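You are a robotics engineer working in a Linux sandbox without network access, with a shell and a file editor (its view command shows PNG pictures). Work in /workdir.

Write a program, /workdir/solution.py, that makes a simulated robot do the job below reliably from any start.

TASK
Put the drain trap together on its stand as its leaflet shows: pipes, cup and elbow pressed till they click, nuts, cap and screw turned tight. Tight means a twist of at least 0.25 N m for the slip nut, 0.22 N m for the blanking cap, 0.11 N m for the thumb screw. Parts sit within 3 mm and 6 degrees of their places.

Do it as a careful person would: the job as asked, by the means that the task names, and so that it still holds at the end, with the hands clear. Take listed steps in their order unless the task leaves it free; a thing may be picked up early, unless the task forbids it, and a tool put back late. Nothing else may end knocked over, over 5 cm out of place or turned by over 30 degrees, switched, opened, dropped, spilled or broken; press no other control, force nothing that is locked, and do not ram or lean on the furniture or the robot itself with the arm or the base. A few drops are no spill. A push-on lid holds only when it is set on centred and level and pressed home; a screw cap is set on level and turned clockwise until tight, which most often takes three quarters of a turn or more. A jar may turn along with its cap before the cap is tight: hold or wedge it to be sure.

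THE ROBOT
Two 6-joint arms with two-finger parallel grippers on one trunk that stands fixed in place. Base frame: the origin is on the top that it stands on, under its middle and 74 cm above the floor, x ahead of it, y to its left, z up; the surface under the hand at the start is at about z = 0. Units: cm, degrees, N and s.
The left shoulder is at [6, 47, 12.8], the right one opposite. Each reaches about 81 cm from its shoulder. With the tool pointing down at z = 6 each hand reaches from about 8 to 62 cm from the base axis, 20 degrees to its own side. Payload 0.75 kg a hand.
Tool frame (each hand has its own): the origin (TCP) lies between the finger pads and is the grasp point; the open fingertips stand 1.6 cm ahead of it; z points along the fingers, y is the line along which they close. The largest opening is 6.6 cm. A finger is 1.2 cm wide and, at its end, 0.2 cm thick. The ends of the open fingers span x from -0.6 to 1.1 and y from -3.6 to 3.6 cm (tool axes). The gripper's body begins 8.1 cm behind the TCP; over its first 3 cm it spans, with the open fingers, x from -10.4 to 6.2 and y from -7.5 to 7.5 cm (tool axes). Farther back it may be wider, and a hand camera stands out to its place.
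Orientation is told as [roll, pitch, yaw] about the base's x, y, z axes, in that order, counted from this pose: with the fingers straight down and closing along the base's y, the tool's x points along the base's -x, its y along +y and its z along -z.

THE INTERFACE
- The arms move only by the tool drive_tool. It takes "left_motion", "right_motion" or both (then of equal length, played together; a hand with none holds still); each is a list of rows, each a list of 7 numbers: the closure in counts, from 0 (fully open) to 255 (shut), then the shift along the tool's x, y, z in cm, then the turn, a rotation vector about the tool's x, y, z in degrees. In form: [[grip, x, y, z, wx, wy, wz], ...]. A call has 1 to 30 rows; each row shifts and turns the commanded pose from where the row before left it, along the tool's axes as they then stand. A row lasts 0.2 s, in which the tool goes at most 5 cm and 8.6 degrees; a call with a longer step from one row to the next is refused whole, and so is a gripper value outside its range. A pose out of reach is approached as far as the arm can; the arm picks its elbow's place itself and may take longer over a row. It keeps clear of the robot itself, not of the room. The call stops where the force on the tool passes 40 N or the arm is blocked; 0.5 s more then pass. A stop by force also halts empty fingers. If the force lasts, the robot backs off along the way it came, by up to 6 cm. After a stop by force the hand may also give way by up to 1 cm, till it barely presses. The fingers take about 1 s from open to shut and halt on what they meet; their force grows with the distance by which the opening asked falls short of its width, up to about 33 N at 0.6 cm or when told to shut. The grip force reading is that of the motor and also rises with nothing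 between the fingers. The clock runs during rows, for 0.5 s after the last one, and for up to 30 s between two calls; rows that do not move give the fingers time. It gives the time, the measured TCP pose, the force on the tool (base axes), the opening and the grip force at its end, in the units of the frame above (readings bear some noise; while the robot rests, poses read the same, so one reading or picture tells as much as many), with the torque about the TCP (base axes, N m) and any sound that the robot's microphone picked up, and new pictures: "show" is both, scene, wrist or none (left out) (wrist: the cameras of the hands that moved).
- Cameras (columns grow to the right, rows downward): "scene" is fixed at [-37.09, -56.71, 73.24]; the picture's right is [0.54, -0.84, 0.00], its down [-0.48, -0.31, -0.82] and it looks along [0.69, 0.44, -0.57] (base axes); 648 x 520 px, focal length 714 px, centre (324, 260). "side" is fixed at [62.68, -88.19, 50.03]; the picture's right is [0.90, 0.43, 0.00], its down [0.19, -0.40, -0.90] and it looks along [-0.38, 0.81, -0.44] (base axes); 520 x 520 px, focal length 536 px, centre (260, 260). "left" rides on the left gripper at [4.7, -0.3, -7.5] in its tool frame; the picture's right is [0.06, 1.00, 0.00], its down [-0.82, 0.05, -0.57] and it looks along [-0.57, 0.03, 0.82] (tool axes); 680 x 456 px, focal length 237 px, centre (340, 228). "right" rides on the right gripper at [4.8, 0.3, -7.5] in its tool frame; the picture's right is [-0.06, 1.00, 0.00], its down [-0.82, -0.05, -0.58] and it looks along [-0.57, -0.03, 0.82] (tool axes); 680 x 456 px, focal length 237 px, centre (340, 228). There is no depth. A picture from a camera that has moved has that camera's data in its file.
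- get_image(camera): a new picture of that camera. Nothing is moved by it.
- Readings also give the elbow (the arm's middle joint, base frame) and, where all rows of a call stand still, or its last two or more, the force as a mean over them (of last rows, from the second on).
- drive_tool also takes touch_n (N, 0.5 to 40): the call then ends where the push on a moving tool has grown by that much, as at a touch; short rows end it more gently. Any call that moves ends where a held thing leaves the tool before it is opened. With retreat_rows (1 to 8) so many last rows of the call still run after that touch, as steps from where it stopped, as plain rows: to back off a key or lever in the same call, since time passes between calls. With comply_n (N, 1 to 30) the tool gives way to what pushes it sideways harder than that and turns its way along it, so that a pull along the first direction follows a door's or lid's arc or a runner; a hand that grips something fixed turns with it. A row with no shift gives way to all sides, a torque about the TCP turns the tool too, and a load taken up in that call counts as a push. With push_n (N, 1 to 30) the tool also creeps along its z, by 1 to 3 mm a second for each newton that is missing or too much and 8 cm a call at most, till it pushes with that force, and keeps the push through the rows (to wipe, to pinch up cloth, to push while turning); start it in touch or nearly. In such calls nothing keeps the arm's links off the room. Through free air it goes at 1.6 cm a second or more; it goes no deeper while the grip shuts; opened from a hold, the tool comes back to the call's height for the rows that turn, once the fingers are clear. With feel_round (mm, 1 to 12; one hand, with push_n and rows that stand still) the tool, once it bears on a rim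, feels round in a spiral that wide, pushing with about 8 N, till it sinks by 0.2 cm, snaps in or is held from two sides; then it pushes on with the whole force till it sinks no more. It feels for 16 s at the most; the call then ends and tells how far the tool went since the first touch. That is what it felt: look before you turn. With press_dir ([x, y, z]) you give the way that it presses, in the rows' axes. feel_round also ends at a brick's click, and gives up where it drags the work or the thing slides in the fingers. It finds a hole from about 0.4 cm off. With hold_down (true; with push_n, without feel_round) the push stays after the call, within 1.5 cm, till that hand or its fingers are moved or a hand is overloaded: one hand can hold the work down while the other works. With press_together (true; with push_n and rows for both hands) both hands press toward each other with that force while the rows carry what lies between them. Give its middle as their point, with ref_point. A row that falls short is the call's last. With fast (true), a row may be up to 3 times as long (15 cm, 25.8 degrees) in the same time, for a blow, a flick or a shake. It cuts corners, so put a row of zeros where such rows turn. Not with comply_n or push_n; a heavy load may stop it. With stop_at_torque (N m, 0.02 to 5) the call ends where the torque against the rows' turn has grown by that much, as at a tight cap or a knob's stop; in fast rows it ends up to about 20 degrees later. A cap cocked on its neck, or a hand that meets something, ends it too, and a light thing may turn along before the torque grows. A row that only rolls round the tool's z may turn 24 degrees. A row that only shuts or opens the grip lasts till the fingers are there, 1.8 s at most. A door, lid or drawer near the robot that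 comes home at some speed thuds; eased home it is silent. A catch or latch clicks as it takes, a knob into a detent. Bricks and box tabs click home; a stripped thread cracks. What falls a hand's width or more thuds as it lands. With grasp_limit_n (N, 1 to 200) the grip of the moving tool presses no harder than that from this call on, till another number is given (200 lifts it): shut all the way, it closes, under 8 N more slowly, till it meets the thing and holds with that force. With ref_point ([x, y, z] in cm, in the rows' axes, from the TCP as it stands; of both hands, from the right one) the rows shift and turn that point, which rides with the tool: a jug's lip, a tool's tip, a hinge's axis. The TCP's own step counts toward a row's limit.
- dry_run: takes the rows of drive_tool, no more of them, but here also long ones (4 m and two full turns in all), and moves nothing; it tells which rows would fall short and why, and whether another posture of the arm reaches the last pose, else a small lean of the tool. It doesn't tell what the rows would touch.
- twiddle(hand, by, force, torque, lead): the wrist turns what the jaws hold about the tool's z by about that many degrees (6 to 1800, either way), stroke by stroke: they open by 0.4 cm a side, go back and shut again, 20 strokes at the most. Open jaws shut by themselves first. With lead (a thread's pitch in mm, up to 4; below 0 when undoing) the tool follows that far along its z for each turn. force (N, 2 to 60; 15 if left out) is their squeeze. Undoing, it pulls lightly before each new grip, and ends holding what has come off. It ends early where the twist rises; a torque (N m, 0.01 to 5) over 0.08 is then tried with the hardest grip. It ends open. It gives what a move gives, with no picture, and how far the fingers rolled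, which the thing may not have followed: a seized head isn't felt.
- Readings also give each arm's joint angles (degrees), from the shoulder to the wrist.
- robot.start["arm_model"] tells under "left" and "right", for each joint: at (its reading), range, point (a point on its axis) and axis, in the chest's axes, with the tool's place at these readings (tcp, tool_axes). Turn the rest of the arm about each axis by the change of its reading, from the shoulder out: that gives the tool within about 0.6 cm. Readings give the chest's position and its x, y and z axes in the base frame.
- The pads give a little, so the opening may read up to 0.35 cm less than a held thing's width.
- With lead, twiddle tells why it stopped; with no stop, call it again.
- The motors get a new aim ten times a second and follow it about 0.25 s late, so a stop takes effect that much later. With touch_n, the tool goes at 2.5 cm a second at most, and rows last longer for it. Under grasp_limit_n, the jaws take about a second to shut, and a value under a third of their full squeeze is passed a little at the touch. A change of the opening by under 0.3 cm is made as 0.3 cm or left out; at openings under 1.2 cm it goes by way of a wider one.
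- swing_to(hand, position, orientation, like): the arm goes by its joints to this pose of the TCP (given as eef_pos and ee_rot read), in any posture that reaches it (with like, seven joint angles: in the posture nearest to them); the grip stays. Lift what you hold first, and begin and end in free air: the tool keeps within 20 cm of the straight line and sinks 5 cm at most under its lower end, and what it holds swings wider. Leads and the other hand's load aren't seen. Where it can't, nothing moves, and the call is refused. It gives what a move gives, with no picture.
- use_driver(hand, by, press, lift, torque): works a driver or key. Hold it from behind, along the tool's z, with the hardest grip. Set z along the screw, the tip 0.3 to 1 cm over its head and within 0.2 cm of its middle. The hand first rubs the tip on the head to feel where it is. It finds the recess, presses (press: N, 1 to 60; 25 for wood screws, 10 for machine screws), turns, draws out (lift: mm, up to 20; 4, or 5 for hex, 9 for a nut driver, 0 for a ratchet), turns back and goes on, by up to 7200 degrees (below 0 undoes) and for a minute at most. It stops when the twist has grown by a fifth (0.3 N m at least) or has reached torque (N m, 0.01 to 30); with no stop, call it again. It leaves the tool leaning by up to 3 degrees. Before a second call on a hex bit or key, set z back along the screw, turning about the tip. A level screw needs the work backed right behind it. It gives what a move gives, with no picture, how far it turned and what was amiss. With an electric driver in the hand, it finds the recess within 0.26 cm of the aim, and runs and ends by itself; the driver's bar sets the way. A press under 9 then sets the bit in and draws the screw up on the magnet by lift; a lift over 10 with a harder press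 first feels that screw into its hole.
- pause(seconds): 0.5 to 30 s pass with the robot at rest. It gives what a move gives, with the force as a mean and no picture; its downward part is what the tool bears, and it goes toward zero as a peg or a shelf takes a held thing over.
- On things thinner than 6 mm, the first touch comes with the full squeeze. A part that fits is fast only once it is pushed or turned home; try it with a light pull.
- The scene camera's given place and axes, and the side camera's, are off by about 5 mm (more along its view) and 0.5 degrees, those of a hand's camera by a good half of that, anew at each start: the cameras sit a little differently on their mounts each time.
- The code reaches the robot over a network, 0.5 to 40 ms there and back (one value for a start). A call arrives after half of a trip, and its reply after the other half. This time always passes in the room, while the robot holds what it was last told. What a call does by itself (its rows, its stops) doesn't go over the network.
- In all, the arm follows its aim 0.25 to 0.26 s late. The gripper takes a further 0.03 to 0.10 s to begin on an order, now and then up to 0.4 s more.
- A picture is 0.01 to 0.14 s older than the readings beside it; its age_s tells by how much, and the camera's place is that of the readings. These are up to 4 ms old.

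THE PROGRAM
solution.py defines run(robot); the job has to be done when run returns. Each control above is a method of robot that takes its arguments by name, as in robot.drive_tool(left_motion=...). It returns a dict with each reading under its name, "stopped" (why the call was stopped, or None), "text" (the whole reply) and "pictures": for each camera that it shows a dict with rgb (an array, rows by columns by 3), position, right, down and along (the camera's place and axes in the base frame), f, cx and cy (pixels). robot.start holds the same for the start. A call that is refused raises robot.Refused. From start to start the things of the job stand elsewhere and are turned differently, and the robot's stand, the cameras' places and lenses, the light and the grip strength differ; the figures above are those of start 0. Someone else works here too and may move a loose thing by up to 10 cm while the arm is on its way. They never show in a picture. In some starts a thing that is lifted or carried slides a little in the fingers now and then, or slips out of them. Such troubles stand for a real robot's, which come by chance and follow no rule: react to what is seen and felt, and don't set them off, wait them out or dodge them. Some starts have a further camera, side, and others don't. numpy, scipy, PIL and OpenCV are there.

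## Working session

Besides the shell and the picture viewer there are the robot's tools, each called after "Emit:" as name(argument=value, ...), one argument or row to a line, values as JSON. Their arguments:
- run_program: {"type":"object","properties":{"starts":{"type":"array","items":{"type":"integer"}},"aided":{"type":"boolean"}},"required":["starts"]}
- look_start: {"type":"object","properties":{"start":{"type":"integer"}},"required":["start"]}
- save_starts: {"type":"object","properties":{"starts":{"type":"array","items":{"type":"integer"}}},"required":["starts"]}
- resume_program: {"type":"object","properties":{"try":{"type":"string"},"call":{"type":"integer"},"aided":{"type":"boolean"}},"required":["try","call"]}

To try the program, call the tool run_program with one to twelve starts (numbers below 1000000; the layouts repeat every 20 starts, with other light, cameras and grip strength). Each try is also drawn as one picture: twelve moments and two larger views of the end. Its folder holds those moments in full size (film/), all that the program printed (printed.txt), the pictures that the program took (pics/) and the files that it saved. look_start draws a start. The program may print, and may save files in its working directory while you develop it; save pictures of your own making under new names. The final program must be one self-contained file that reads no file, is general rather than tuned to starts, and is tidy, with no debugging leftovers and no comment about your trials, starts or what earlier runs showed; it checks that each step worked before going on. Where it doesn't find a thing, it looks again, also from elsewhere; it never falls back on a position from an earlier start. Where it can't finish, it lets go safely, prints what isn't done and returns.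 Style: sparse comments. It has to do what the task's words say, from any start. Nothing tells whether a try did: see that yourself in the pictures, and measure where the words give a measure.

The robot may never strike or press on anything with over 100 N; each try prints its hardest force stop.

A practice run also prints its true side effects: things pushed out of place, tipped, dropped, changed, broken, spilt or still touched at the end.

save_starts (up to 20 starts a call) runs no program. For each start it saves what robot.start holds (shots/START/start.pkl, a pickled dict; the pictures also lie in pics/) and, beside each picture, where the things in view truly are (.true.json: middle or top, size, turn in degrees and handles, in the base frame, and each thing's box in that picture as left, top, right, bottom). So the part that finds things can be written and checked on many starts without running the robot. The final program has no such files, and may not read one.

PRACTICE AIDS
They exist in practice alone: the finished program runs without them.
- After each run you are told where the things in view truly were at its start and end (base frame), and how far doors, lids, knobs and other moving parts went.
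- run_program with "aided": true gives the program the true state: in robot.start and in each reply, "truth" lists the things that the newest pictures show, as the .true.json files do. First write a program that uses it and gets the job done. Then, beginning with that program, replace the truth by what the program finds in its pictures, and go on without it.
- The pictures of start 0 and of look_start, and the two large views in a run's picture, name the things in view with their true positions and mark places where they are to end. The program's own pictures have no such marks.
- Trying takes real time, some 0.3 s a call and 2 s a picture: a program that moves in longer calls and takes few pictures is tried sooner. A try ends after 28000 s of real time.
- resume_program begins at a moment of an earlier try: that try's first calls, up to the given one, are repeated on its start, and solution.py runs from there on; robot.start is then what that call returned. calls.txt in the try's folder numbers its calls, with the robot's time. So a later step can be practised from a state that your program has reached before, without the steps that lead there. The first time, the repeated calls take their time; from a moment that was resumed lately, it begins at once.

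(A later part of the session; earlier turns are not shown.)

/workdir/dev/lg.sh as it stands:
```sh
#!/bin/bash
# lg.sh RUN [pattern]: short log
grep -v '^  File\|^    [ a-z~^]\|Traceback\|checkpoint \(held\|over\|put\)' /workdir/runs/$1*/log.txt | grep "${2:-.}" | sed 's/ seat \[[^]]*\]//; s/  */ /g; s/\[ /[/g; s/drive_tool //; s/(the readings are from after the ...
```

Emit:
run_program(
  starts=[0,1,2,3,4,5,6,7,8,9,10,11],
  aided=true,
)

```text
start 0: the program ran to its end; ended at 1152 s after 671 calls; force stops 0; side effects: tp screw is still touched; picture: runs/034_start0/film.png
truly, at the start (base frame, cm): pipe seal middle [23.8, 22.5, 2.1], turned -90.0 degrees; pipe seal middle [23.8, -33.5, 2.1], turned -90.0 degrees; branch washer middle [23.8, -25.5, 2.0], turned -90.0 degrees; waste gasket middle [23.8, 14.5, 2.0], turned -90.0 degrees; waste flange middle [32.3, 14.5, 1.7], turned -90.0 degrees; strainer dome middle [48.9, -24.4, 1.4], turned -94.0 degrees; long pipe middle [35.7, -2.6, 2.5], turned -34.0 degrees; short pipe middle [41.0, -20.2, 2.4], turned 111.0 degrees; slip nut middle [26.9, 29.7, 1.6], turned -83.0 degrees; slip nut middle [37.6, -43.5, 1.0], turned 170.0 degrees; outlet elbow middle [36.3, -31.3, 2.6], turned 111.0 degrees; blanking cap middle [47.3, 0.3, 1.0], turned 134.0 degrees; waste cup middle [51.1, 24.2, 3.2], turned -47.0 degrees; thumb screw middle [41.5, 5.9, 1.8], turned 85.0 degrees; trap stand middle [27.3, -5.5, 5.9], turned -90.0 degrees; trap parts board middle [32.3, -5.5, 1.1], turned -90.0 degrees
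truly, at the end (base frame, cm): pipe seal middle [23.8, 22.5, 2.1], turned -90.0 degrees; pipe seal middle [23.8, -33.5, 2.1], turned -90.0 degrees; branch washer middle [23.8, -25.5, 2.0], turned -90.0 degrees; waste gasket middle [27.5, -4.4, 20.4], turned 79.0 degrees; waste flange middle [27.4, -4.4, 20.1], turned -41.0 degrees; strainer dome middle [48.9, -24.4, 1.4], turned -94.0 degrees; long pipe middle [27.4, -4.3, 13.1], turned -158.0 degrees; short pipe middle [41.0, -20.2, 2.4], turned 120.0 degrees; slip nut middle [26.9, 29.8, 1.6], turned -83.0 degrees; slip nut middle [37.6, -43.5, 1.0], turned 170.0 degrees; outlet elbow middle [36.3, -31.3, 2.6], turned 111.0 degrees; blanking cap middle [47.3, 0.3, 1.0], turned 134.0 degrees; waste cup middle [27.4, -4.4, 18.3], turned -170.0 degrees; thumb screw middle [27.4, -4.4, 20.7], turned 109.0 degrees; trap stand middle [27.4, -5.4, 5.9], turned -90.0 degrees; trap parts board middle [32.3, -5.5, 1.1], turned -90.0 degrees
Trouble: the fingers missed the waste gasket.
Trouble: the fingers missed the waste gasket.
Trouble: the thumb screw does not come down tight.
TIMEOUT; open: ['branch washer', 'short pipe', 'blanking cap', 'pipe seal', 'pipe seal', 'slip nut', 'slip nut', 'outlet elbow', 'thumb screw', 'strainer dome']

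start 1: the program ran to its end; ended at 1152 s after 626 calls; force stops 0; side effects: tp screw is still touched; picture: runs/034_start1/film.png
truly, at the start (base frame, cm): pipe seal middle [28.8, 22.5, 2.1], turned -90.0 degrees; pipe seal middle [28.8, -33.5, 2.1], turned -90.0 degrees; branch washer middle [28.8, -25.5, 2.0], turned -90.0 degrees; waste gasket middle [28.8, 14.5, 2.0], turned -90.0 degrees; waste flange middle [44.6, 0.2, 1.7], turned -168.0 degrees; strainer dome middle [37.2, -20.4, 2.8], turned 83.0 degrees; long pipe middle [53.8, 8.9, 1.5], turned -93.0 degrees; short pipe middle [52.5, -15.2, 1.9], turned 0.0 degrees; slip nut middle [39.5, 26.4, 1.9], turned 143.0 degrees; slip nut middle [49.0, -31.9, 1.9], turned 40.0 degrees; outlet elbow middle [44.7, -41.1, 2.1], turned -172.0 degrees; blanking cap middle [49.6, -21.6, 1.9], turned 12.0 degrees; waste cup middle [53.4, 26.9, 2.4], turned -110.0 degrees; thumb screw middle [36.2, 9.3, 1.8], turned 138.0 degrees; trap stand middle [32.3, -5.5, 5.9], turned -90.0 degrees; trap parts board middle [37.3, -5.5, 1.1], turned -90.0 degrees
truly, at the end (base frame, cm): pipe seal middle [28.8, 22.5, 2.1], turned -90.0 degrees; pipe seal middle [28.8, -33.5, 2.1], turned -90.0 degrees; branch washer middle [28.8, -25.5, 2.0], turned -90.0 degrees; waste gasket middle [26.7, 1.1, 1.9], turned -159.0 degrees; waste flange middle [32.3, -4.5, 19.8], turned -160.0 degrees; strainer dome middle [37.2, -20.4, 2.8], turned 83.0 degrees; long pipe middle [32.3, -4.4, 13.1], turned -125.0 degrees; short pipe middle [52.5, -15.2, 1.9], turned 0.0 degrees; slip nut middle [39.5, 26.4, 1.9], turned 143.0 degrees; slip nut middle [49.0, -31.9, 1.9], turned 40.0 degrees; outlet elbow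 middle [44.7, -41.1, 2.0], turned -172.0 degrees; blanking cap middle [49.6, -21.6, 1.9], turned 12.0 degrees; waste cup middle [32.4, -4.5, 18.2], turned 42.0 degrees; thumb screw middle [32.4, -4.5, 20.7], turned -174.0 degrees; trap stand middle [32.3, -5.3, 5.9], turned -90.0 degrees; trap parts board middle [37.3, -5.4, 1.1], turned -90.0 degrees
Trouble: the waste flange does not go in.
Trouble: the waste flange does not lie as it did.
TIMEOUT; open: ['branch washer', 'short pipe', 'blanking cap', 'pipe seal', 'pipe seal', 'slip nut', 'slip nut', 'outlet elbow', 'thumb screw', 'strainer dome']

start 2: the program ran to its end; ended at 1153 s after 638 calls; force stops 0; side effects: none; picture: runs/034_start2/film.png
truly, at the start (base frame, cm): pipe seal middle [28.8, 22.5, 2.1], turned -90.0 degrees; pipe seal middle [28.8, -33.5, 2.1], turned -90.0 degrees; branch washer middle [28.8, -25.5, 2.0], turned -90.0 degrees; waste gasket middle [28.8, 14.5, 2.0], turned -90.0 degrees; waste flange middle [44.7, 7.5, 1.7], turned 83.0 degrees; strainer dome middle [47.5, -19.9, 2.8], turned 32.0 degrees; long pipe middle [51.9, 9.9, 2.1], turned 0.0 degrees; short pipe middle [49.0, -27.2, 2.4], turned -11.0 degrees; slip nut middle [42.4, 29.6, 1.6], turned -178.0 degrees; slip nut middle [35.9, -44.5, 1.0], turned 10.0 degrees; outlet elbow middle [44.4, -34.1, 2.6], turned 21.0 degrees; blanking cap middle [52.0, -3.3, 1.4], turned -158.0 degrees; waste cup middle [37.7, 16.0, 3.0], turned 167.0 degrees; thumb screw middle [40.2, -4.2, 1.8], turned -163.0 degrees; trap stand middle [32.3, -5.5, 5.9], turned -90.0 degrees; trap parts board middle [37.3, -5.5, 1.1], turned -90.0 degrees
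truly, at the end (base frame, cm): pipe seal middle [28.8, 22.5, 2.1], turned -90.0 degrees; pipe seal middle [28.8, -33.5, 2.1], turned -90.0 degrees; branch washer middle [28.8, -25.5, 2.0], turned -90.0 degrees; waste gasket middle [6.1, 14.8, 2.9], turned -162.0 degrees; waste flange middle [5.9, 14.6, 2.7], turned -45.0 degrees; strainer dome middle [47.5, -19.9, 2.8], turned 32.0 degrees; long pipe middle [32.3, -4.4, 13.1], turned -150.0 degrees; short pipe middle [49.0, -27.2, 2.4], turned -12.0 degrees; slip nut middle [42.4, 29.6, 1.6], turned -178.0 degrees; slip nut middle [35.9, -44.5, 1.0], turned 10.0 degrees; outlet elbow middle [44.4, -34.1, 2.6], turned 21.0 degrees; blanking cap middle [52.0, -3.3, 1.4], turned -158.0 degrees; waste cup middle [4.7, 13.1, 2.6], turned 59.0 degrees; thumb screw middle [6.3, 15.0, 2.7], turned -38.0 degrees; trap leaflet middle [66.7, 36.2, 13.3], turned -90.0 degrees; yellow t-shirt middle [36.9, -60.7, 3.7], its own corners (two of the hem, then the upper outer ends) [[37.3, -68.6, 0.6], [36.5, -61.4, 0.6], [46.7, -55.8, 0.6], [29.2, -66.2, 0.6]], the middle of its top edge [39.2, -52.3, 1.0], 21% lying open
Trouble: the thumb screw does not come down tight.
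TIMEOUT; open: ['branch washer', 'short pipe', 'blanking cap', 'pipe seal', 'pipe seal', 'slip nut', 'slip nut', 'outlet elbow', 'thumb screw', 'strainer dome']

start 3: the program ran to its end; ended at 1151 s after 707 calls; force stops 0; side effects: none; picture: runs/034_start3/film.png
truly, at the start (base frame, cm): pipe seal middle [28.8, 22.5, 2.1], turned -90.0 degrees; pipe seal middle [28.8, -33.5, 2.1], turned -90.0 degrees; branch washer middle [28.8, -25.5, 2.0], turned -90.0 degrees; waste gasket middle [28.8, 14.5, 2.0], turned -90.0 degrees; waste flange middle [52.2, -1.9, 1.2], turned 18.0 degrees; strainer dome middle [49.1, 5.2, 2.8], turned -95.0 degrees; long pipe middle [53.4, 11.2, 1.6], turned 16.0 degrees; short pipe middle [43.6, -9.3, 2.4], turned 176.0 degrees; slip nut middle [51.1, 23.1, 1.7], turned 142.0 degrees; slip nut middle [35.7, -35.3, 1.9], turned -51.0 degrees; outlet elbow middle [46.3, -37.4, 2.6], turned 86.0 degrees; blanking cap middle [34.7, -26.2, 1.9], turned 29.0 degrees; waste cup middle [35.1, 34.8, 2.1], turned 153.0 degrees; thumb screw middle [54.0, -13.0, 0.9], turned 103.0 degrees; trap stand middle [32.3, -5.5, 5.9], turned -90.0 degrees; trap parts board middle [37.3, -5.5, 1.1], turned -90.0 degrees
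truly, at the end (base frame, cm): pipe seal middle [28.8, 22.5, 2.1], turned -90.0 degrees; pipe seal middle [28.8, -33.5, 2.1], turned -90.0 degrees; branch washer middle [28.8, -25.5, 2.0], turned -90.0 degrees; waste gasket middle [20.8, -2.7, 0.2], turned -55.0 degrees; waste flange middle [52.2, -1.9, 1.1], turned 18.0 degrees; strainer dome middle [49.1, 5.2, 2.8], turned -95.0 degrees; long pipe middle [32.4, -4.4, 13.0], turned 24.0 degrees; short pipe middle [43.6, -9.3, 2.4], turned 176.0 degrees; slip nut middle [51.1, 23.1, 1.7], turned 142.0 degrees; slip nut middle [35.7, -35.3, 1.9], turned -51.0 degrees; outlet elbow middle [46.3, -37.4, 2.6], turned 86.0 degrees; blanking cap middle [34.7, -26.2, 1.9], turned 29.0 degrees; waste cup middle [32.4, -4.4, 18.0], turned 46.0 degrees; thumb screw middle [54.0, -13.0, 0.9], turned 103.0 degrees; trap stand middle [32.4, -5.4, 5.9], turned -90.0 degrees; trap parts board middle [37.3, -5.5, 1.1], turned -90.0 degrees
Trouble: the waste cup does not lie as it did.
Trouble: the waste gasket has slipped out of the fingers.
Trouble: the waste gasket does not lie in the middle.
Trouble: the waste gasket does not lie in the middle.
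Trouble: the waste gasket does not lie in the middle.
TIMEOUT; open: ['branch washer', 'short pipe', 'blanking cap', 'pipe seal', 'pipe seal', 'slip nut', 'slip nut', 'outlet elbow', 'waste flange', 'thumb screw', 'strainer dome']

start 4: the program ran to its end; ended at 1152 s after 672 calls; force stops 0; side effects: none; picture: runs/034_start4/film.png
truly, at the start (base frame, cm): pipe seal middle [28.8, 22.5, 2.1], turned -90.0 degrees; pipe seal middle [28.8, -33.5, 2.1], turned -90.0 degrees; branch washer middle [28.8, -25.5, 2.0], turned -90.0 degrees; waste gasket middle [28.8, 14.5, 2.0], turned -90.0 degrees; waste flange middle [37.3, 12.1, 1.7], turned 139.0 degrees; strainer dome middle [53.4, -8.7, 1.4], turned -98.0 degrees; long pipe middle [55.8, 7.8, 1.5], turned 14.0 degrees; short pipe middle [52.2, -26.9, 2.1], turned 0.0 degrees; slip nut middle [26.7, 29.0, 1.8], turned -179.0 degrees; slip nut middle [38.0, -40.8, 1.6], turned 95.0 degrees; outlet elbow middle [47.0, -37.3, 2.6], turned 46.0 degrees; blanking cap middle [46.6, -18.7, 1.9], turned -159.0 degrees; waste cup middle [36.0, 21.2, 3.0], turned 10.0 degrees; thumb screw middle [47.5, 1.3, 1.8], turned 153.0 degrees; trap stand middle [32.3, -5.5, 5.9], turned -90.0 degrees; trap parts board middle [37.3, -5.5, 1.1], turned -90.0 degrees
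truly, at the end (base frame, cm): pipe seal middle [28.8, 22.5, 2.1], turned -90.0 degrees; pipe seal middle [28.8, -33.5, 2.1], turned -90.0 degrees; branch washer middle [28.8, -25.5, 2.0], turned -90.0 degrees; waste gasket middle [32.3, -4.4, 20.4], turned -93.0 degrees; waste flange middle [32.4, -4.4, 20.0], turned -27.0 degrees; strainer dome middle [53.4, -8.7, 1.4], turned -98.0 degrees; long pipe middle [32.4, -4.4, 13.1], turned 29.0 degrees; short pipe middle [52.2, -26.9, 2.1], turned 0.0 degrees; slip nut middle [26.7, 29.0, 1.8], turned -179.0 degrees; slip nut middle [38.0, -40.8, 1.6], turned 95.0 degrees; outlet elbow middle [47.0, -37.3, 2.6], turned 46.0 degrees; blanking cap middle [46.6, -18.7, 1.9], turned -159.0 degrees; waste cup middle [32.4, -4.4, 18.3], turned -94.0 degrees; thumb screw middle [18.0, 0.2, 2.1], turned -28.0 degrees; filter leaflet middle [66.9, -7.1, 13.3], turned -91.0 degrees; tap leaflet middle [66.7, -50.2, 13.3], turned -90.0 degrees
Trouble: the waste flange does not go in.
Trouble: out of reach.
Trouble: the thumb screw does not lie as it did.
Trouble: the thumb screw is not to be found.
Trouble: the thumb screw is not to be found.
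TIMEOUT; open: ['branch washer', 'short pipe', 'blanking cap', 'pipe seal', 'pipe seal', 'slip nut', 'slip nut', 'outlet elbow', 'thumb screw', 'strainer dome']

start 5: the program ran to its end; ended at 1153 s after 705 calls; force stops 0; side effects: tp screw is still touched; picture: runs/034_start5/film.png
truly, at the start (base frame, cm): pipe seal middle [28.8, 27.5, 2.1], turned -90.0 degrees; pipe seal middle [28.8, -28.5, 2.1], turned -90.0 degrees; branch washer middle [28.8, -20.5, 2.0], turned -90.0 degrees; waste gasket middle [28.8, 19.5, 2.0], turned -90.0 degrees; waste flange middle [51.1, -4.9, 1.4], turned 178.0 degrees; strainer dome middle [53.8, -17.0, 1.9], turned 14.0 degrees; long pipe middle [35.4, 18.8, 2.4], turned 165.0 degrees; short pipe middle [44.6, -14.3, 2.4], turned -101.0 degrees; slip nut middle [42.7, 29.9, 1.9], turned 100.0 degrees; slip nut middle [37.3, -28.5, 1.9], turned -90.0 degrees; outlet elbow middle [49.0, -34.4, 2.5], turned -114.0 degrees; blanking cap middle [47.8, -20.7, 1.9], turned 140.0 degrees; waste cup middle [53.5, 31.8, 2.3], turned -179.0 degrees; thumb screw middle [53.9, 3.4, 0.9], turned 166.0 degrees; trap stand middle [32.3, -0.5, 5.9], turned -90.0 degrees; trap parts board middle [37.3, -0.5, 1.1], turned -90.0 degrees
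truly, at the end (base frame, cm): pipe seal middle [28.8, 27.5, 2.1], turned -90.0 degrees; pipe seal middle [28.8, -28.5, 2.1], turned -90.0 degrees; branch washer middle [28.8, -20.5, 2.0], turned -90.0 degrees; waste gasket middle [32.3, 0.4, 21.1], turned -46.0 degrees; waste flange middle [32.2, 0.4, 20.8], turned 111.0 degrees; strainer dome middle [53.8, -17.0, 1.9], turned 14.0 degrees; long pipe middle [32.5, 0.2, 13.3], turned -69.0 degrees; short pipe middle [44.7, -14.3, 2.4], turned -112.0 degrees; slip nut middle [42.7, 29.9, 1.9], turned 100.0 degrees; slip nut middle [37.3, -28.5, 1.9], turned -90.0 degrees; outlet elbow middle [49.0, -34.4, 2.5], turned -114.0 degrees; blanking cap middle [47.8, -20.7, 1.9], turned 140.0 degrees; waste cup middle [32.4, 0.1, 19.1], turned 79.0 degrees; thumb screw middle [32.2, 0.4, 21.5], turned 41.0 degrees; trap stand middle [32.4, -0.5, 5.9], turned -90.0 degrees; trap parts board middle [37.3, -0.5, 1.1], turned -90.0 degrees
Trouble: the waste flange does not lie as it did.
Trouble: the thumb screw does not find its way in.
Trouble: the thumb screw has slipped out of the fingers.
Trouble: the thumb screw has slipped out of the fingers.
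TIMEOUT; open: ['branch washer', 'short pipe', 'blanking cap', 'pipe seal', 'pipe seal', 'slip nut', 'slip nut', 'outlet elbow', 'thumb screw', 'strainer dome']

start 6: the program ran to its end; ended at 1151 s after 578 calls; force stops 0; side effects: none; picture: runs/034_start6/film.png
truly, at the start (base frame, cm): pipe seal middle [28.8, 32.5, 2.1], turned -90.0 degrees; pipe seal middle [28.8, -23.5, 2.1], turned -90.0 degrees; branch washer middle [28.8, -15.5, 2.0], turned -90.0 degrees; waste gasket middle [28.8, 24.5, 2.0], turned -90.0 degrees; waste flange middle [36.4, 21.4, 1.7], turned -85.0 degrees; strainer dome middle [43.0, -11.1, 2.8], turned 32.0 degrees; long pipe middle [47.4, 11.8, 2.4], turned -177.0 degrees; short pipe middle [43.1, 2.3, 2.5], turned -146.0 degrees; slip nut middle [31.7, 45.5, 1.0], turned -87.0 degrees; slip nut middle [34.5, -33.6, 1.0], turned -167.0 degrees; outlet elbow middle [53.1, -22.8, 1.9], turned 59.0 degrees; blanking cap middle [51.3, -9.8, 1.5], turned -127.0 degrees; waste cup middle [44.0, 48.1, 2.1], turned -170.0 degrees; thumb screw middle [43.3, 18.8, 1.8], turned -139.0 degrees; yellow t-shirt middle [36.9, -50.7, 3.7], its own corners (two of the hem, then the upper outer ends) [[37.3, -58.6, 0.6], [36.5, -51.4, 0.6], [46.7, -45.8, 0.6], [29.2, -56.2, 0.6]], the middle of its top edge [39.2, -42.3, 1.0], 21% lying open; washing basket middle [37.8, -51.0, 4.0], turned 0.0 degrees
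truly, at the end (base frame, cm): pipe seal middle [31.4, 38.8, 1.1], turned 18.0 degrees; pipe seal middle [28.8, -23.5, 2.1], turned -90.0 degrees; branch washer middle [28.8, -15.5, 2.0], turned -90.0 degrees; waste gasket middle [28.8, 24.7, 2.0], turned -90.0 degrees; waste flange middle [37.2, 21.0, 1.7], turned -99.0 degrees; strainer dome middle [43.0, -11.1, 2.8], turned 32.0 degrees; long pipe middle [46.1, 28.0, 2.6], turned -78.0 degrees; short pipe middle [43.1, 2.3, 2.5], turned -146.0 degrees; slip nut middle [31.7, 45.5, 1.0], turned -87.0 degrees; slip nut middle [34.5, -33.6, 1.0], turned -167.0 degrees; outlet elbow middle [53.1, -22.8, 1.9], turned 59.0 degrees; blanking cap middle [51.3, -9.8, 1.5], turned -127.0 degrees; waste cup middle [51.0, 29.1, 2.7], turned 104.0 degrees; thumb screw middle [43.3, 18.8, 1.8], turned -139.0 degrees; trap parts board middle [37.3, 4.5, 1.1], turned -90.0 degrees; trap stand middle [32.3, 4.5, 5.9], turned -90.0 degrees
Trouble: the waste gasket does not lie as it did.
Trouble: the long pipe does not click home.
Trouble: the hand is held off the long pipe.
Trouble: the fingers missed the long pipe.
Trouble: the long pipe does not lie as it did.
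Trouble: the long pipe does not lie as it did.
TIMEOUT; open: ['branch washer', 'long pipe', 'short pipe', 'blanking cap', 'pipe seal', 'pipe seal', 'slip nut', 'slip nut', 'waste cup', 'outlet elbow', 'waste gasket', 'waste flange', 'thumb screw', 'strainer dome']

start 7: the program ran to its end; ended at 1150 s after 659 calls; force stops 0; side effects: none; picture: runs/034_start7/film.png
truly, at the start (base frame, cm): pipe seal middle [28.8, 22.5, 2.1], turned -90.0 degrees; pipe seal middle [28.8, -33.5, 2.1], turned -90.0 degrees; branch washer middle [28.8, -25.5, 2.0], turned -90.0 degrees; waste gasket middle [28.8, 14.5, 2.0], turned -90.0 degrees; waste flange middle [43.3, -4.4, 1.7], turned -171.0 degrees; strainer dome middle [44.8, -18.3, 2.8], turned 19.0 degrees; long pipe middle [53.3, 6.4, 2.4], turned -180.0 degrees; short pipe middle [43.8, 4.1, 2.4], turned 128.0 degrees; slip nut middle [33.2, 31.7, 1.0], turned -68.0 degrees; slip nut middle [42.3, -34.3, 1.9], turned 93.0 degrees; outlet elbow middle [53.8, -34.3, 1.7], turned -81.0 degrees; blanking cap middle [53.2, -25.6, 1.0], turned -178.0 degrees; waste cup middle [48.1, 19.3, 3.0], turned -54.0 degrees; thumb screw middle [53.0, -10.6, 0.9], turned 35.0 degrees; trap stand middle [32.3, -5.5, 5.9], turned -90.0 degrees; trap parts board middle [37.3, -5.5, 1.1], turned -90.0 degrees
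truly, at the end (base frame, cm): pipe seal middle [28.8, 22.5, 2.1], turned -90.0 degrees; pipe seal middle [28.8, -33.5, 2.1], turned -90.0 degrees; branch washer middle [28.8, -25.5, 2.0], turned -90.0 degrees; waste gasket middle [32.4, -4.3, 20.4], turned 101.0 degrees; waste flange middle [32.4, -4.3, 20.0], turned 84.0 degrees; strainer dome middle [44.8, -18.3, 2.8], turned 19.0 degrees; long pipe middle [32.4, -4.3, 13.1], turned -71.0 degrees; short pipe middle [43.8, 4.1, 2.4], turned 133.0 degrees; slip nut middle [33.2, 31.7, 1.0], turned -68.0 degrees; slip nut middle [42.3, -34.3, 1.9], turned 93.0 degrees; outlet elbow middle [53.8, -34.3, 1.7], turned -81.0 degrees; blanking cap middle [53.2, -25.6, 1.0], turned -178.0 degrees; waste cup middle [32.4, -4.2, 18.3], turned -153.0 degrees; thumb screw middle [32.4, -4.2, 20.6], turned -25.0 degrees; trap stand middle [32.4, -5.3, 5.9], turned -90.0 degrees; trap parts board middle [37.3, -5.4, 1.1], turned -90.0 degrees
Trouble: the thumb screw does not come down tight.
TIMEOUT; open: ['branch washer', 'short pipe', 'blanking cap', 'pipe seal', 'pipe seal', 'slip nut', 'slip nut', 'outlet elbow', 'thumb screw', 'strainer dome']

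start 8: the program ran to its end; ended at 1156 s after 623 calls; force stops 0; side effects: none; picture: runs/034_start8/film.png
truly, at the start (base frame, cm): pipe seal middle [28.8, 22.5, 2.1], turned -90.0 degrees; pipe seal middle [28.8, -33.5, 2.1], turned -90.0 degrees; branch washer middle [28.8, -25.5, 2.0], turned -90.0 degrees; waste gasket middle [28.8, 14.5, 2.0], turned -90.0 degrees; waste flange middle [47.6, -13.3, 1.7], turned 148.0 degrees; strainer dome middle [41.9, 6.4, 2.8], turned 126.0 degrees; long pipe middle [43.7, -0.3, 2.4], turned -157.0 degrees; short pipe middle [54.0, -4.7, 1.6], turned -44.0 degrees; slip nut middle [36.1, 26.0, 1.9], turned -25.0 degrees; slip nut middle [39.8, -30.7, 1.9], turned -169.0 degrees; outlet elbow middle [35.7, -42.3, 1.7], turned -136.0 degrees; blanking cap middle [34.9, -21.8, 1.9], turned 40.0 degrees; waste cup middle [47.3, 35.7, 2.1], turned 145.0 degrees; thumb screw middle [55.8, -28.9, 0.9], turned 176.0 degrees; trap stand middle [32.3, -5.5, 5.9], turned -90.0 degrees; trap parts board middle [37.3, -5.5, 1.1], turned -90.0 degrees
truly, at the end (base frame, cm): pipe seal middle [28.8, 22.5, 2.1], turned -90.0 degrees; pipe seal middle [28.8, -33.5, 2.1], turned -90.0 degrees; branch washer middle [28.8, -25.5, 2.0], turned -90.0 degrees; waste gasket middle [32.4, -4.4, 20.4], turned 127.0 degrees; waste flange middle [32.4, -4.4, 20.0], turned -7.0 degrees; strainer dome middle [41.9, 6.4, 2.8], turned 126.0 degrees; long pipe middle [32.3, -4.5, 13.1], turned 129.0 degrees; short pipe middle [54.0, -4.7, 1.6], turned -44.0 degrees; slip nut middle [36.1, 26.0, 1.9], turned -25.0 degrees; slip nut middle [39.8, -30.7, 1.9], turned -169.0 degrees; outlet elbow middle [35.7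, -42.3, 1.7], turned -136.0 degrees; blanking cap middle [34.9, -21.8, 1.9], turned 40.0 degrees; waste cup middle [32.3, -4.5, 18.3], turned -161.0 degrees; thumb screw middle [32.3, -4.5, 20.8], turned -28.0 degrees; trap stand middle [32.3, -5.5, 5.9], turned -90.0 degrees; trap parts board middle [37.3, -5.5, 1.1], turned -90.0 degrees
Trouble: the long pipe does not lie as it did.
Trouble: the thumb screw does not come down tight.
TIMEOUT; open: ['branch washer', 'short pipe', 'blanking cap', 'pipe seal', 'pipe seal', 'slip nut', 'slip nut', 'outlet elbow', 'thumb screw', 'strainer dome']

start 9: the program ran to its end; ended at 1150 s after 687 calls; force stops 1, the hardest at 40 N; side effects: none; picture: runs/034_start9/film.png
truly, at the start (base frame, cm): pipe seal middle [28.8, 22.5, 2.1], turned -90.0 degrees; pipe seal middle [28.8, -33.5, 2.1], turned -90.0 degrees; branch washer middle [28.8, -25.5, 2.0], turned -90.0 degrees; waste gasket middle [28.8, 14.5, 2.0], turned -90.0 degrees; waste flange middle [45.5, 6.0, 1.7], turned 20.0 degrees; strainer dome middle [49.0, -16.5, 2.8], turned 101.0 degrees; long pipe middle [53.4, -7.2, 1.5], turned -70.0 degrees; short pipe middle [43.8, -28.6, 2.4], turned -176.0 degrees; slip nut middle [35.1, 28.2, 1.9], turned 103.0 degrees; slip nut middle [39.4, -38.3, 1.9], turned 154.0 degrees; outlet elbow middle [47.2, -36.9, 2.6], turned -147.0 degrees; blanking cap middle [51.9, -25.9, 1.4], turned -80.0 degrees; waste cup middle [48.9, 31.1, 2.3], turned -2.0 degrees; thumb screw middle [46.0, 12.2, 1.8], turned -139.0 degrees; trap stand middle [32.3, -5.5, 5.9], turned -90.0 degrees; trap parts board middle [37.3, -5.5, 1.1], turned -90.0 degrees
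truly, at the end (base frame, cm): pipe seal middle [28.8, 22.5, 2.1], turned -90.0 degrees; pipe seal middle [28.8, -33.5, 2.1], turned -90.0 degrees; branch washer middle [28.8, -25.5, 2.0], turned -90.0 degrees; waste gasket middle [32.4, -4.2, 20.4], turned 10.0 degrees; waste flange middle [32.4, -4.2, 20.0], turned 133.0 degrees; strainer dome middle [49.0, -16.5, 2.8], turned 101.0 degrees; long pipe middle [32.4, -4.3, 13.1], turned 108.0 degrees; short pipe middle [43.8, -28.6, 2.4], turned -176.0 degrees; slip nut middle [35.1, 28.2, 1.9], turned 103.0 degrees; slip nut middle [39.4, -38.3, 1.9], turned 154.0 degrees; outlet elbow middle [47.3, -36.9, 2.6], turned -147.0 degrees; blanking cap middle [51.9, -25.9, 1.4], turned -80.0 degrees; waste cup middle [32.4, -4.2, 18.3], turned -157.0 degrees; thumb screw middle [32.4, -4.2, 20.8], turned 54.0 degrees; trap stand middle [32.4, -5.3, 5.9], turned -90.0 degrees; trap parts board middle [37.4, -5.4, 1.1], turned -90.0 degrees
Trouble: the long pipe does not lie as it did.
Trouble: the waste flange does not go in.
Trouble: the waste flange does not go in.
Trouble: the left arm was stopped on its way: stopped in row 18 (left hand): the force on the tool passed its limit at 40 N (the readings are from after the stop) (hand on the other arm); the commanded pose is now the measured one.
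Trouble: the thumb screw has slipped out of the fingers.
Trouble: the fingers missed the thumb screw.
TIMEOUT; open: ['branch washer', 'short pipe', 'blanking cap', 'pipe seal', 'pipe seal', 'slip nut', 'slip nut', 'outlet elbow', 'thumb screw', 'strainer dome']

start 10: the program ran to its end; ended at 1151 s after 632 calls; force stops 0; side effects: tp screw is still touched; picture: runs/034_start10/film.png
truly, at the start (base frame, cm): pipe seal middle [28.8, 32.5, 2.1], turned -90.0 degrees; pipe seal middle [28.8, -23.5, 2.1], turned -90.0 degrees; branch washer middle [28.8, -15.5, 2.0], turned -90.0 degrees; waste gasket middle [28.8, 24.5, 2.0], turned -90.0 degrees; waste flange middle [37.3, 24.5, 1.7], turned -90.0 degrees; strainer dome middle [52.2, 9.2, 1.9], turned 101.0 degrees; long pipe middle [40.9, 8.8, 2.4], turned 153.0 degrees; short pipe middle [49.0, -9.5, 2.4], turned 56.0 degrees; slip nut middle [30.4, 45.3, 1.0], turned 117.0 degrees; slip nut middle [40.0, -33.6, 1.0], turned -137.0 degrees; outlet elbow middle [50.6, -32.3, 1.7], turned -46.0 degrees; blanking cap middle [51.0, -16.0, 1.6], turned -4.0 degrees; waste cup middle [45.7, 41.0, 2.3], turned -175.0 degrees; thumb screw middle [52.7, 24.7, 0.9], turned -109.0 degrees; yellow t-shirt middle [36.9, -50.7, 3.7], its own corners (two of the hem, then the upper outer ends) [[37.3, -58.6, 0.6], [36.5, -51.4, 0.6], [46.7, -45.8, 0.6], [29.2, -56.2, 0.6]], the middle of its top edge [39.2, -42.3, 1.0], 21% lying open; washing basket middle [37.8, -51.0, 4.0], turned 0.0 degrees
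truly, at the end (base frame, cm): pipe seal middle [28.8, 32.5, 2.1], turned -90.0 degrees; pipe seal middle [28.8, -23.5, 2.1], turned -90.0 degrees; branch washer middle [28.8, -15.5, 2.0], turned -90.0 degrees; waste gasket middle [32.2, 5.8, 20.4], turned 158.0 degrees; waste flange middle [32.2, 5.8, 20.1], turned 98.0 degrees; strainer dome middle [52.2, 9.2, 1.9], turned 101.0 degrees; long pipe middle [32.2, 5.6, 13.2], turned -126.0 degrees; short pipe middle [49.0, -9.5, 2.4], turned 61.0 degrees; slip nut middle [30.4, 45.3, 1.0], turned 117.0 degrees; slip nut middle [40.0, -33.6, 1.0], turned -137.0 degrees; outlet elbow middle [50.6, -32.3, 1.7], turned -46.0 degrees; blanking cap middle [51.0, -16.0, 1.6], turned -4.0 degrees; waste cup middle [32.1, 5.7, 18.4], turned -84.0 degrees; thumb screw middle [32.1, 5.8, 20.9], turned 110.0 degrees; trap stand middle [32.3, 4.5, 5.9], turned -90.0 degrees; trap parts board middle [37.3, 4.5, 1.1], turned -90.0 degrees
Trouble: the waste cup does not lie as it did.
Trouble: the fingers missed the waste gasket.
Trouble: the thumb screw does not come down tight.
TIMEOUT; open: ['branch washer', 'short pipe', 'blanking cap', 'pipe seal', 'pipe seal', 'slip nut', 'slip nut', 'outlet elbow', 'thumb screw', 'strainer dome']

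start 11: the program ran to its end; ended at 1151 s after 623 calls; force stops 0; side effects: none; picture: runs/034_start11/film.png
truly, at the start (base frame, cm): pipe seal middle [23.8, 22.5, 2.1], turned -90.0 degrees; pipe seal middle [23.8, -33.5, 2.1], turned -90.0 degrees; branch washer middle [23.8, -25.5, 2.0], turned -90.0 degrees; waste gasket middle [23.8, 14.5, 2.0], turned -90.0 degrees; waste flange middle [45.8, 8.6, 1.5], turned -3.0 degrees; strainer dome middle [48.3, -4.8, 1.9], turned 104.0 degrees; long pipe middle [48.0, 0.8, 1.6], turned -7.0 degrees; short pipe middle [33.6, -23.7, 2.4], turned 153.0 degrees; slip nut middle [32.5, 34.8, 1.0], turned 28.0 degrees; slip nut middle [31.1, -40.1, 1.8], turned 104.0 degrees; outlet elbow middle [38.4, -36.7, 2.6], turned 41.0 degrees; blanking cap middle [47.4, -19.3, 1.0], turned 46.0 degrees; waste cup middle [43.8, 17.4, 3.0], turned 95.0 degrees; thumb screw middle [49.0, -13.2, 0.9], turned -19.0 degrees; trap stand middle [27.3, -5.5, 5.9], turned -90.0 degrees; trap parts board middle [32.3, -5.5, 1.1], turned -90.0 degrees
truly, at the end (base frame, cm): pipe seal middle [23.8, 22.5, 2.1], turned -90.0 degrees; pipe seal middle [23.8, -33.5, 2.1], turned -90.0 degrees; branch washer middle [23.8, -25.5, 2.0], turned -90.0 degrees; waste gasket middle [27.1, -4.4, 20.4], turned 114.0 degrees; waste flange middle [27.1, -4.4, 20.0], turned -4.0 degrees; strainer dome middle [48.2, -5.0, 1.9], turned 105.0 degrees; long pipe middle [27.2, -4.5, 13.1], turned 160.0 degrees; short pipe middle [33.6, -23.7, 2.4], turned 155.0 degrees; slip nut middle [32.5, 34.8, 1.0], turned 28.0 degrees; slip nut middle [31.1, -40.1, 1.8], turned 104.0 degrees; outlet elbow middle [38.4, -36.7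, 2.6], turned 41.0 degrees; blanking cap middle [47.4, -19.3, 1.0], turned 46.0 degrees; waste cup middle [27.1, -4.5, 18.3], turned -64.0 degrees; thumb screw middle [27.1, -4.5, 20.8], turned 115.0 degrees; trap stand middle [27.2, -5.5, 5.9], turned -90.0 degrees; trap parts board middle [32.3, -5.5, 1.1], turned -90.0 degrees
Trouble: the fingers missed the waste gasket.
Trouble: the fingers missed the waste gasket.
Trouble: the waste flange does not lie as it did.
Trouble: the thumb screw does not come down tight.
TIMEOUT; open: ['branch washer', 'short pipe', 'blanking cap', 'pipe seal', 'pipe seal', 'slip nut', 'slip nut', 'outlet elbow', 'thumb screw', 'strainer dome']
```

```bash
cd /workdir; for s in 7 8; do echo "=== $s"; dev/lg.sh 034_start$s . 200 | awk '/step done waste cup/{f=1} f' | grep -v "exchange\|options\|confirm\|watch\|^#[0-9]* hold" | head -90; done
```

```text
=== 7
== step done waste cup at t 306 cpu 53
#181 grab 0.12 0.59 0.80 F 17.3 0.0
#204 grab 0.26 0.70 0.80 F 0.1 24.0
#206 TRUE held waste gasket [-11.8 8.7 4.3] tilt 1 yaw -25.00 believed [-11.73 8.76 4.16] tilt 4
#210 host waste cup sure 0.62 score 0.60 n199 [-0. 0. 0.]
#219 down 0.54 [0.07 0.09 0.59] [7.65 11.28 4.52]
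#220 down 0.03 [0.09 0.16 0.23] [7.5 11.64 5.65]
#221 set 0.20 0.15 0.67
#222 TRUE !down waste gasket [0.1 1.2 20.3] tilt 5 yaw -87.00 believed [0.07 1.2 20.39] tilt 1
#226 spy right waste gasket sure 0.60 score 0.69 n129 9.38 [0.02 0.13 0.12] 1.71
#226 TRUE put waste gasket [0.1 1.2 20.2] tilt 2 yaw -87.00 believed [0.02 1.2 20.27] tilt 2
#226 TRUE centre [0.03 0.13 0. ] waste gasket [0.1 1.2 20.2] tilt 2 yaw -87.00 believed [0.02 1.2 20.27] tilt 2
#226 TRUE step waste gasket [0.1 1.2 20.2] tilt 2 yaw -87.00 believed [0.02 1.2 20.15] tilt 0
== step done waste gasket at t 390 cpu 55
#235 grab 0.11 5.61 5.70 F 0.0 33.0
#237 TRUE held waste flange [10.8 1.1 5.3] tilt 1 yaw -171.00 believed [10.78 1.08 5.3 ] tilt 1
#240 host waste cup sure 0.62 score 0.64 n124 [-0.02 0. -0. ]
#246 down 1.50 [0.01 -0.06 1.5 ] [7.89 12.34 4.74]
#247 down 0.97 [0.01 0.01 0.92] [7.91 13.27 4.8 ]
#248 down 0.43 [-0.09 -0.05 0.63] [6.88 12.5 4.92]
#249 down -0.10 [-0.06 -0.02 0.34] [1.45 4.25 8.18]
 #250 t429 {'push_n': 8, 'feel_round': 3}: the right tool went since the first touch: [-0.02, 0.05, 0.0] | stopped in row 12 (right hand): it sank and bears again, or is held from two sides
#250 pressed 8 {'feel_round': 3} 0.33 [0.46 2.4 11.3 ]
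#251 down -0.10 [-0.04 -0.05 0.36] [-6.15 -9.29 -1.79]
 #252 t448 {'push_n': 8, 'feel_round': 3}: the right tool went since the first touch: [-0.01, 0.01, -0.02] | stopped in row 12 (right hand): it sank and bears again, or is held from two sides
#252 pressed 8 {'feel_round': 3} 0.27 [-0.83 -1.15 12.74]
#253 set 0.34 0.11 1.61
#254 TRUE !down waste flange [0.1 1. 20.3] tilt 2 yaw -105.00 believed [0.03 1.15 20.09] tilt 2
#258 spy right waste flange sure 0.60 score 0.60 n159 11.38 [0.01 0.05 -0.28] 3.01
#258 TRUE put waste flange [0.1 1. 19.8] tilt 0 yaw -104.00 believed [0.01 1.12 19.57] tilt 3
#258 TRUE step waste flange [0.1 1. 19.8] tilt 0 yaw -104.00 believed [0.01 1.12 19.57] tilt 3
== step done waste flange at t 452 cpu 56
#272 grab 0.11 1.63 1.74 F 0.1 33.0
#285 grab 0.05 1.05 1.20 F 32.6 32.2
#305 grab 0.09 1.65 1.74 F 33.2 33.6
#310 TRUE held thumb screw [6. 0.2 12.1] tilt 99 yaw 104.00 believed [5.88 0.37 12.38] tilt 100
#315 host waste flange sure 0.60 score 0.63 n151 [0.05 0.14 -0.33]
#330 down 1.08 [0.04 -0.06 1.11] [5.98 10.81 3.61]
#331 down 0.45 [0.05 -0.07 0.58] [7.77 13. 6.12]
#332 TRUE !touch thumb screw [0.2 1.1 21.2] tilt 1 yaw -72.00 believed [0.1 1.13 20.93] tilt 0
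 #334 t592 : heard: pop
#334 started 313.70 0.58 0.12 [8.09 12.6 5.09] 0.03
#335 TRUE !started thumb screw [0.1 1.2 20.7] tilt 0 yaw -23.00 believed [0.04 1.18 20.47] tilt 0
#336 TRUE !down thumb screw [0.1 1.2 20.7] tilt 0 yaw -23.00 believed [0.04 1.18 20.47] tilt 0
#340 spy right thumb screw sure 0.56 score 0.55 n62 5.20 [0.06 0.29 0.8 ] 2.23
#340 TRUE put thumb screw [0.1 1.1 20.7] tilt 0 yaw -23.00 believed [0.06 1.36 21.15] tilt 2
#350 grab 0.09 1.65 1.74 F 0.1 33.0
#352 stroke 254.69 0.86 [1.2 0.88 1. ] 0.00
#352 snug []
#356 TRUE turning thumb screw [0. 1.1 20.7] tilt 0 yaw 79.00 believed [0.15 1.23 21.02] tilt 0
#363 stroke 254.55 0.72 [-0.44 0.43 -2.33] 0.02
#363 snug []
#367 TRUE turning thumb screw [0.1 1. 20.7] tilt 0 yaw -175.00 believed [0.06 1.18 20.56] tilt 0
#375 stroke 254.42 0.29 [4.93 7.63 2.95] -0.03
#375 snug []
#379 TRUE turning thumb screw [0. 1.1 20.7] tilt 0 yaw -70.00 believed [-0.04 1.17 20.47] tilt 0
#387 stroke 254.67 0.17 [-1.02 -3.31 -4.21] 0.03
#387 snug []
#391 TRUE turning thumb screw [0.1 1.1 20.7] tilt 0 yaw 34.00 believed [-0.05 1.17 20.51] tilt 0
#397 stroke 255.08 0.30 [0.44 1.1 -0.65] 0.02
#397 snug []
#401 TRUE turning thumb screw [0.1 1.1 20.7] tilt 0 yaw 141.00 believed [-0. 1.17 20.41] tilt 0
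#408 stroke 254.88 0.13 [-0.5 -0.97 0.16] 0.01
#408 snug []
#412 TRUE turning thumb screw [0.1 1.1 20.7] tilt 0 yaw -114.00 believed [-0.01 1.18 20.46] tilt 0
#418 stroke 254.89 0.22 [-1.62 -3.88 -4.26] 0.01
#418 snug []
#422 TRUE turning thumb screw [0.1 1.1 20.7] tilt 0 yaw -10.00 believed [-0.01 1.24 20.42] tilt 0
#428 stroke 254.85 0.04 [1.47 1. 0.07] 0.02
#428 snug []
#432 TRUE turning thumb screw [0.1 1.1 20.7] tilt 0 yaw 96.00 believed [-0.02 1.19 20.36] tilt 0
#439 stroke 254.80 0.09 [-2.28 -5.23 -4.78] 0.02
#439 snug []
#443 TRUE turning thumb screw [0. 1.2 20.7] tilt 0 yaw -160.00 believed [-0.01 1.22 20.38] tilt 0
#449 stroke 254.80 0.05 [3.26 4.22 1.33] 0.02
#449 snug []
#453 TRUE turning thumb screw [0.1 1.1 20.7] tilt 0 yaw -54.00 believed [-0.02 1.25 20.35] tilt 0
#459 stroke 254.86 0.31 [-3.79 -6.93 -5.58] 0.03
#459 snug []
#463 TRUE turning thumb screw [0. 1.1 20.7] tilt 0 yaw 52.00 believed [0.03 1.21 20.41] tilt 0
#471 stroke 254.89 0.31 [0.1 0.27 -3.1 ] 0.05
#471 snug []
#475 TRUE turning thumb screw [0. 1.1 20.7] tilt 0 yaw 158.00 believed [-0.01 1.21 20.42] tilt 0
#482 spy right thumb screw sure 0.44 score 0.22 n61 -2.23 [0.05 -0.08 -0.18] 2.23
#484 spy right thumb screw sure 0.58 score 0.48 n83 7.71 [-0.06 0.21 0.1 ] 1.57
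#484 TRUE tight thumb screw [0. 1.1 20.7] tilt 0 yaw 150.00 believed [-0.06 1.28 20.45] tilt 2
#484 TRUE TROUBLE the thumb screw does not come down tight thumb screw [0. 1.1 20.7] tilt 0 yaw 150.00 believed [-0.06 1.28 20.45] tilt 2
#490 spy right thumb screw sure 0.56 score 0.43 n75 4.91 [0.02 0.13 0.2 ] 1.54
 #500 t886 {'push_n': 28}: heard: pop
#500 pressed 28 {} 22.12 [4.81 8.97 17.74]
=== 8
== step done waste cup at t 586 cpu 127
#308 grab 0.09 0.61 0.80 F 13.6 0.1
#310 slid [-0.71 0.09 0.46] [-3.3 -15.5 -2.1]
#327 grab 0.04 0.70 0.80 F 0.1 24.0
#329 TRUE held waste gasket [-12.6 3.6 4.6] tilt 1 yaw -39.00 believed [-12.6 3.79 4.58] tilt 3
#334 host waste cup sure 0.60 score 0.59 n220 [-0. -0. 0.]
#340 down 0.45 [0.07 0.05 0.48] [7.35 10.25 4.47]
#341 down -0.00 [0.05 0.05 0.2 ] [7.63 10.54 6.22]
#342 set 0.18 0.08 0.36
#343 TRUE !down waste gasket [-0.1 0.9 20.3] tilt 3 yaw -125.00 believed [0.01 0.99 20.33] tilt 0
#347 spy right waste gasket sure 0.52 score 0.72 n125 9.98 [-0.02 -0.06 0.04] 1.72
#347 TRUE put waste gasket [-0.1 0.9 20.2] tilt 2 yaw -125.00 believed [-0.02 1.01 20.19] tilt 2
#347 TRUE centre [-0.02 -0.06 0. ] waste gasket [-0.1 0.9 20.2] tilt 2 yaw -125.00 believed [-0.02 1.01 20.19] tilt 2
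#347 TRUE step waste gasket [-0.1 0.9 20.2] tilt 2 yaw -125.00 believed [-0.02 1.01 20.15] tilt 0
== step done waste gasket at t 665 cpu 129
#358 grab 0.16 5.70 5.70 F 0.1 32.9
#360 TRUE held waste flange [15.3 -7.8 6. ] tilt 0 yaw 148.00 believed [15.33 -7.76 5.83] tilt 3
#365 host waste cup sure 0.59 score 0.57 n121 [0. -0. 0.03]
#375 down 1.27 [0.02 0.1 1.27] [7.84 12.2 4.98]
#376 down 0.59 [0.02 0.11 0.81] [5.67 8.58 2.9 ]
#377 down -0.10 [-0.05 0.08 0.57] [2.15 3.88 2.41]
 #378 t731 {'push_n': 8, 'feel_round': 3}: the right tool went since the first touch: [-0.03, 0.07, -0.71] | heard: pop | stopped in row 12 (right hand): it sank and bears again, or is held from two s
#378 pressed 8 {'feel_round': 3} -0.34 [1.7 2.72 9.84]
 #379 t733 : heard: snap
#379 down -0.10 [-0.1 -0.05 -0.16] [-6.02 -9.23 -5.23]
#380 set -0.14 0.12 0.42
#381 TRUE !down waste flange [0. 1. 20.] tilt 3 yaw 102.00 believed [-0.09 1.16 19.61] tilt 0
#385 spy right waste flange sure 0.56 score 0.51 n133 7.93 [-0. 0. -0.4] 0.98
#385 TRUE put waste flange [0. 1. 19.8] tilt 0 yaw 103.00 believed [-0. 1.07 19.45] tilt 1
#385 TRUE step waste flange [0. 1. 19.8] tilt 0 yaw 103.00 believed [-0. 1.07 19.45] tilt 1
== step done waste flange at t 737 cpu 131
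#388 spy right waste flange sure 0.49 score 0.45 n135 -4.48 [-0.03 -0.02 -0.44] 1.03
#390 spy right waste flange sure 0.60 score 0.53 n159 8.62 [-0.01 -0.03 -0.23] 1.80
 #399 t763 {'push_n': 28}: heard: pop, pop
#399 pressed 28 {} 22.25 [4.68 7.47 19.65]
#402 TRUE step waste cup [0. 1. 18.2] tilt 0 yaw -51.00 believed [0. 1.07 18.07] tilt 0
== step done waste cup at t 766 cpu 132
#405 spy right waste flange sure 0.60 score 0.55 n167 9.64 [0.02 -0.05 -0.23] 2.04
 #416 t783 {'push_n': 28}: 
#416 pressed 28 {} 22.24 [3.64 6.25 24.44]
#419 TRUE step waste cup [0. 1. 18.] tilt 0 yaw -51.00 believed [0. 1.07 18.07] tilt 0
== step done waste cup at t 787 cpu 132
#431 grab 0.24 1.66 1.74 F 0.0 33.1
#446 grab 0.06 1.06 1.20 F 33.1 33.5
#461 grab 0.07 1.66 1.74 F 32.8 33.0
#465 TRUE held thumb screw [7.2 10.8 12.6] tilt 62 yaw -158.00 believed [7.24 11.09 12.47] tilt 63
#469 host waste flange sure 0.44 score 0.48 n160 [0. -0.05 -0.17]
#479 down 1.08 [-0.05 0. 1.09] [7.79 12.67 5.6 ]
#480 down 0.45 [0.05 0.02 0.52] [8.47 13.07 6.16]
#481 TRUE !touch thumb screw [-0.1 0.9 21.2] tilt 1 yaw -34.00 believed [0.06 1.04 20.87] tilt 0
#482 started 183.26 0.52 0.42 [-5.77 -8.19 -5.23] -0.03
#483 TRUE !started thumb screw [0. 1. 21.1] tilt 1 yaw 151.00 believed [-0.03 1.01 20.77] tilt 0
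#484 TRUE !down thumb screw [0. 1. 21.1] tilt 1 yaw 151.00 believed [-0.03 1.01 20.77] tilt 0
#488 spy right thumb screw sure 0.57 score 0.60 n64 6.35 [-0.01 0.06 0.44] 1.96
#488 TRUE put thumb screw [0. 1. 20.6] tilt 0 yaw 153.00 believed [-0.01 1.13 20.79] tilt 2
#497 grab 0.02 1.66 1.74 F 0.0 33.0
#499 stroke 255.18 0.94 [3.74 6.27 1.87] 0.04
#499 snug []
#503 TRUE turning thumb screw [0.1 1. 20.8] tilt 0 yaw -101.00 believed [0.24 1.05 21.17] tilt 0
#509 stroke 254.76 0.96 [5.02 7.57 3.04] 0.00
#509 snug []
#513 TRUE turning thumb screw [0. 1. 20.8] tilt 0 yaw 4.00 believed [0.19 0.97 21.13] tilt 0
#519 stroke 255.05 0.95 [4.98 7.38 2.74] 0.02
#519 snug []
#523 TRUE turning thumb screw [0. 1. 20.8] tilt 0 yaw 106.00 believed [0.32 1.11 21.53] tilt 0
#528 stroke 254.83 1.18 [3.41 5.26 2.15] 0.00
#528 snug []
#532 TRUE turning thumb screw [0. 0.9 20.8] tilt 0 yaw -149.00 believed [0.35 1.11 21.53] tilt 0
#538 stroke 254.75 1.41 [-0.92 -1.94 -2.22] 0.04
#538 snug []
#542 TRUE turning thumb screw [0.1 1. 20.8] tilt 0 yaw -43.00 believed [0.3 1.06 21.29] tilt 0
#547 stroke 254.75 0.96 [1.91 3.68 1.13] 0.05
#547 snug []
#551 TRUE turning thumb screw [0.1 0.9 20.8] tilt 0 yaw 62.00 believed [0.1 1.04 20.92] tilt 0
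#556 stroke 254.69 0.64 [2.4 3.97 1.45] -0.00
#556 snug []
#560 TRUE turning thumb screw [0.1 1. 20.8] tilt 0 yaw 167.00 believed [0.03 1.08 20.64] tilt 0
#566 stroke 254.89 0.37 [2.23 3.07 -0.25] -0.02
#566 snug []
#570 TRUE turning thumb screw [0. 1. 20.8] tilt 0 yaw -87.00 believed [-0.07 1.03 20.59] tilt 0
#576 stroke 254.80 0.37 [0.73 1.23 -1.68] 0.03
#576 snug []
#580 TRUE turning thumb screw [0. 0.9 20.8] tilt 0 yaw 17.00 believed [-0.1 1.03 20.56] tilt 0
#586 stroke 254.82 0.25 [4.6 6.81 3.4 ] 0.03
#586 snug []
#590 TRUE turning thumb screw [0. 1. 20.8] tilt 0 yaw 122.00 believed [-0.11 1.07 20.58] tilt 0
#596 stroke 254.86 0.47 [4.26 6.37 2.99] 0.05
#596 snug []
#600 TRUE turning thumb screw [0. 1. 20.8] tilt 0 yaw -132.00 believed [-0.12 1.05 20.59] tilt 0
#606 stroke 254.76 0.40 [2.37 3.27 0.63] 0.02
```

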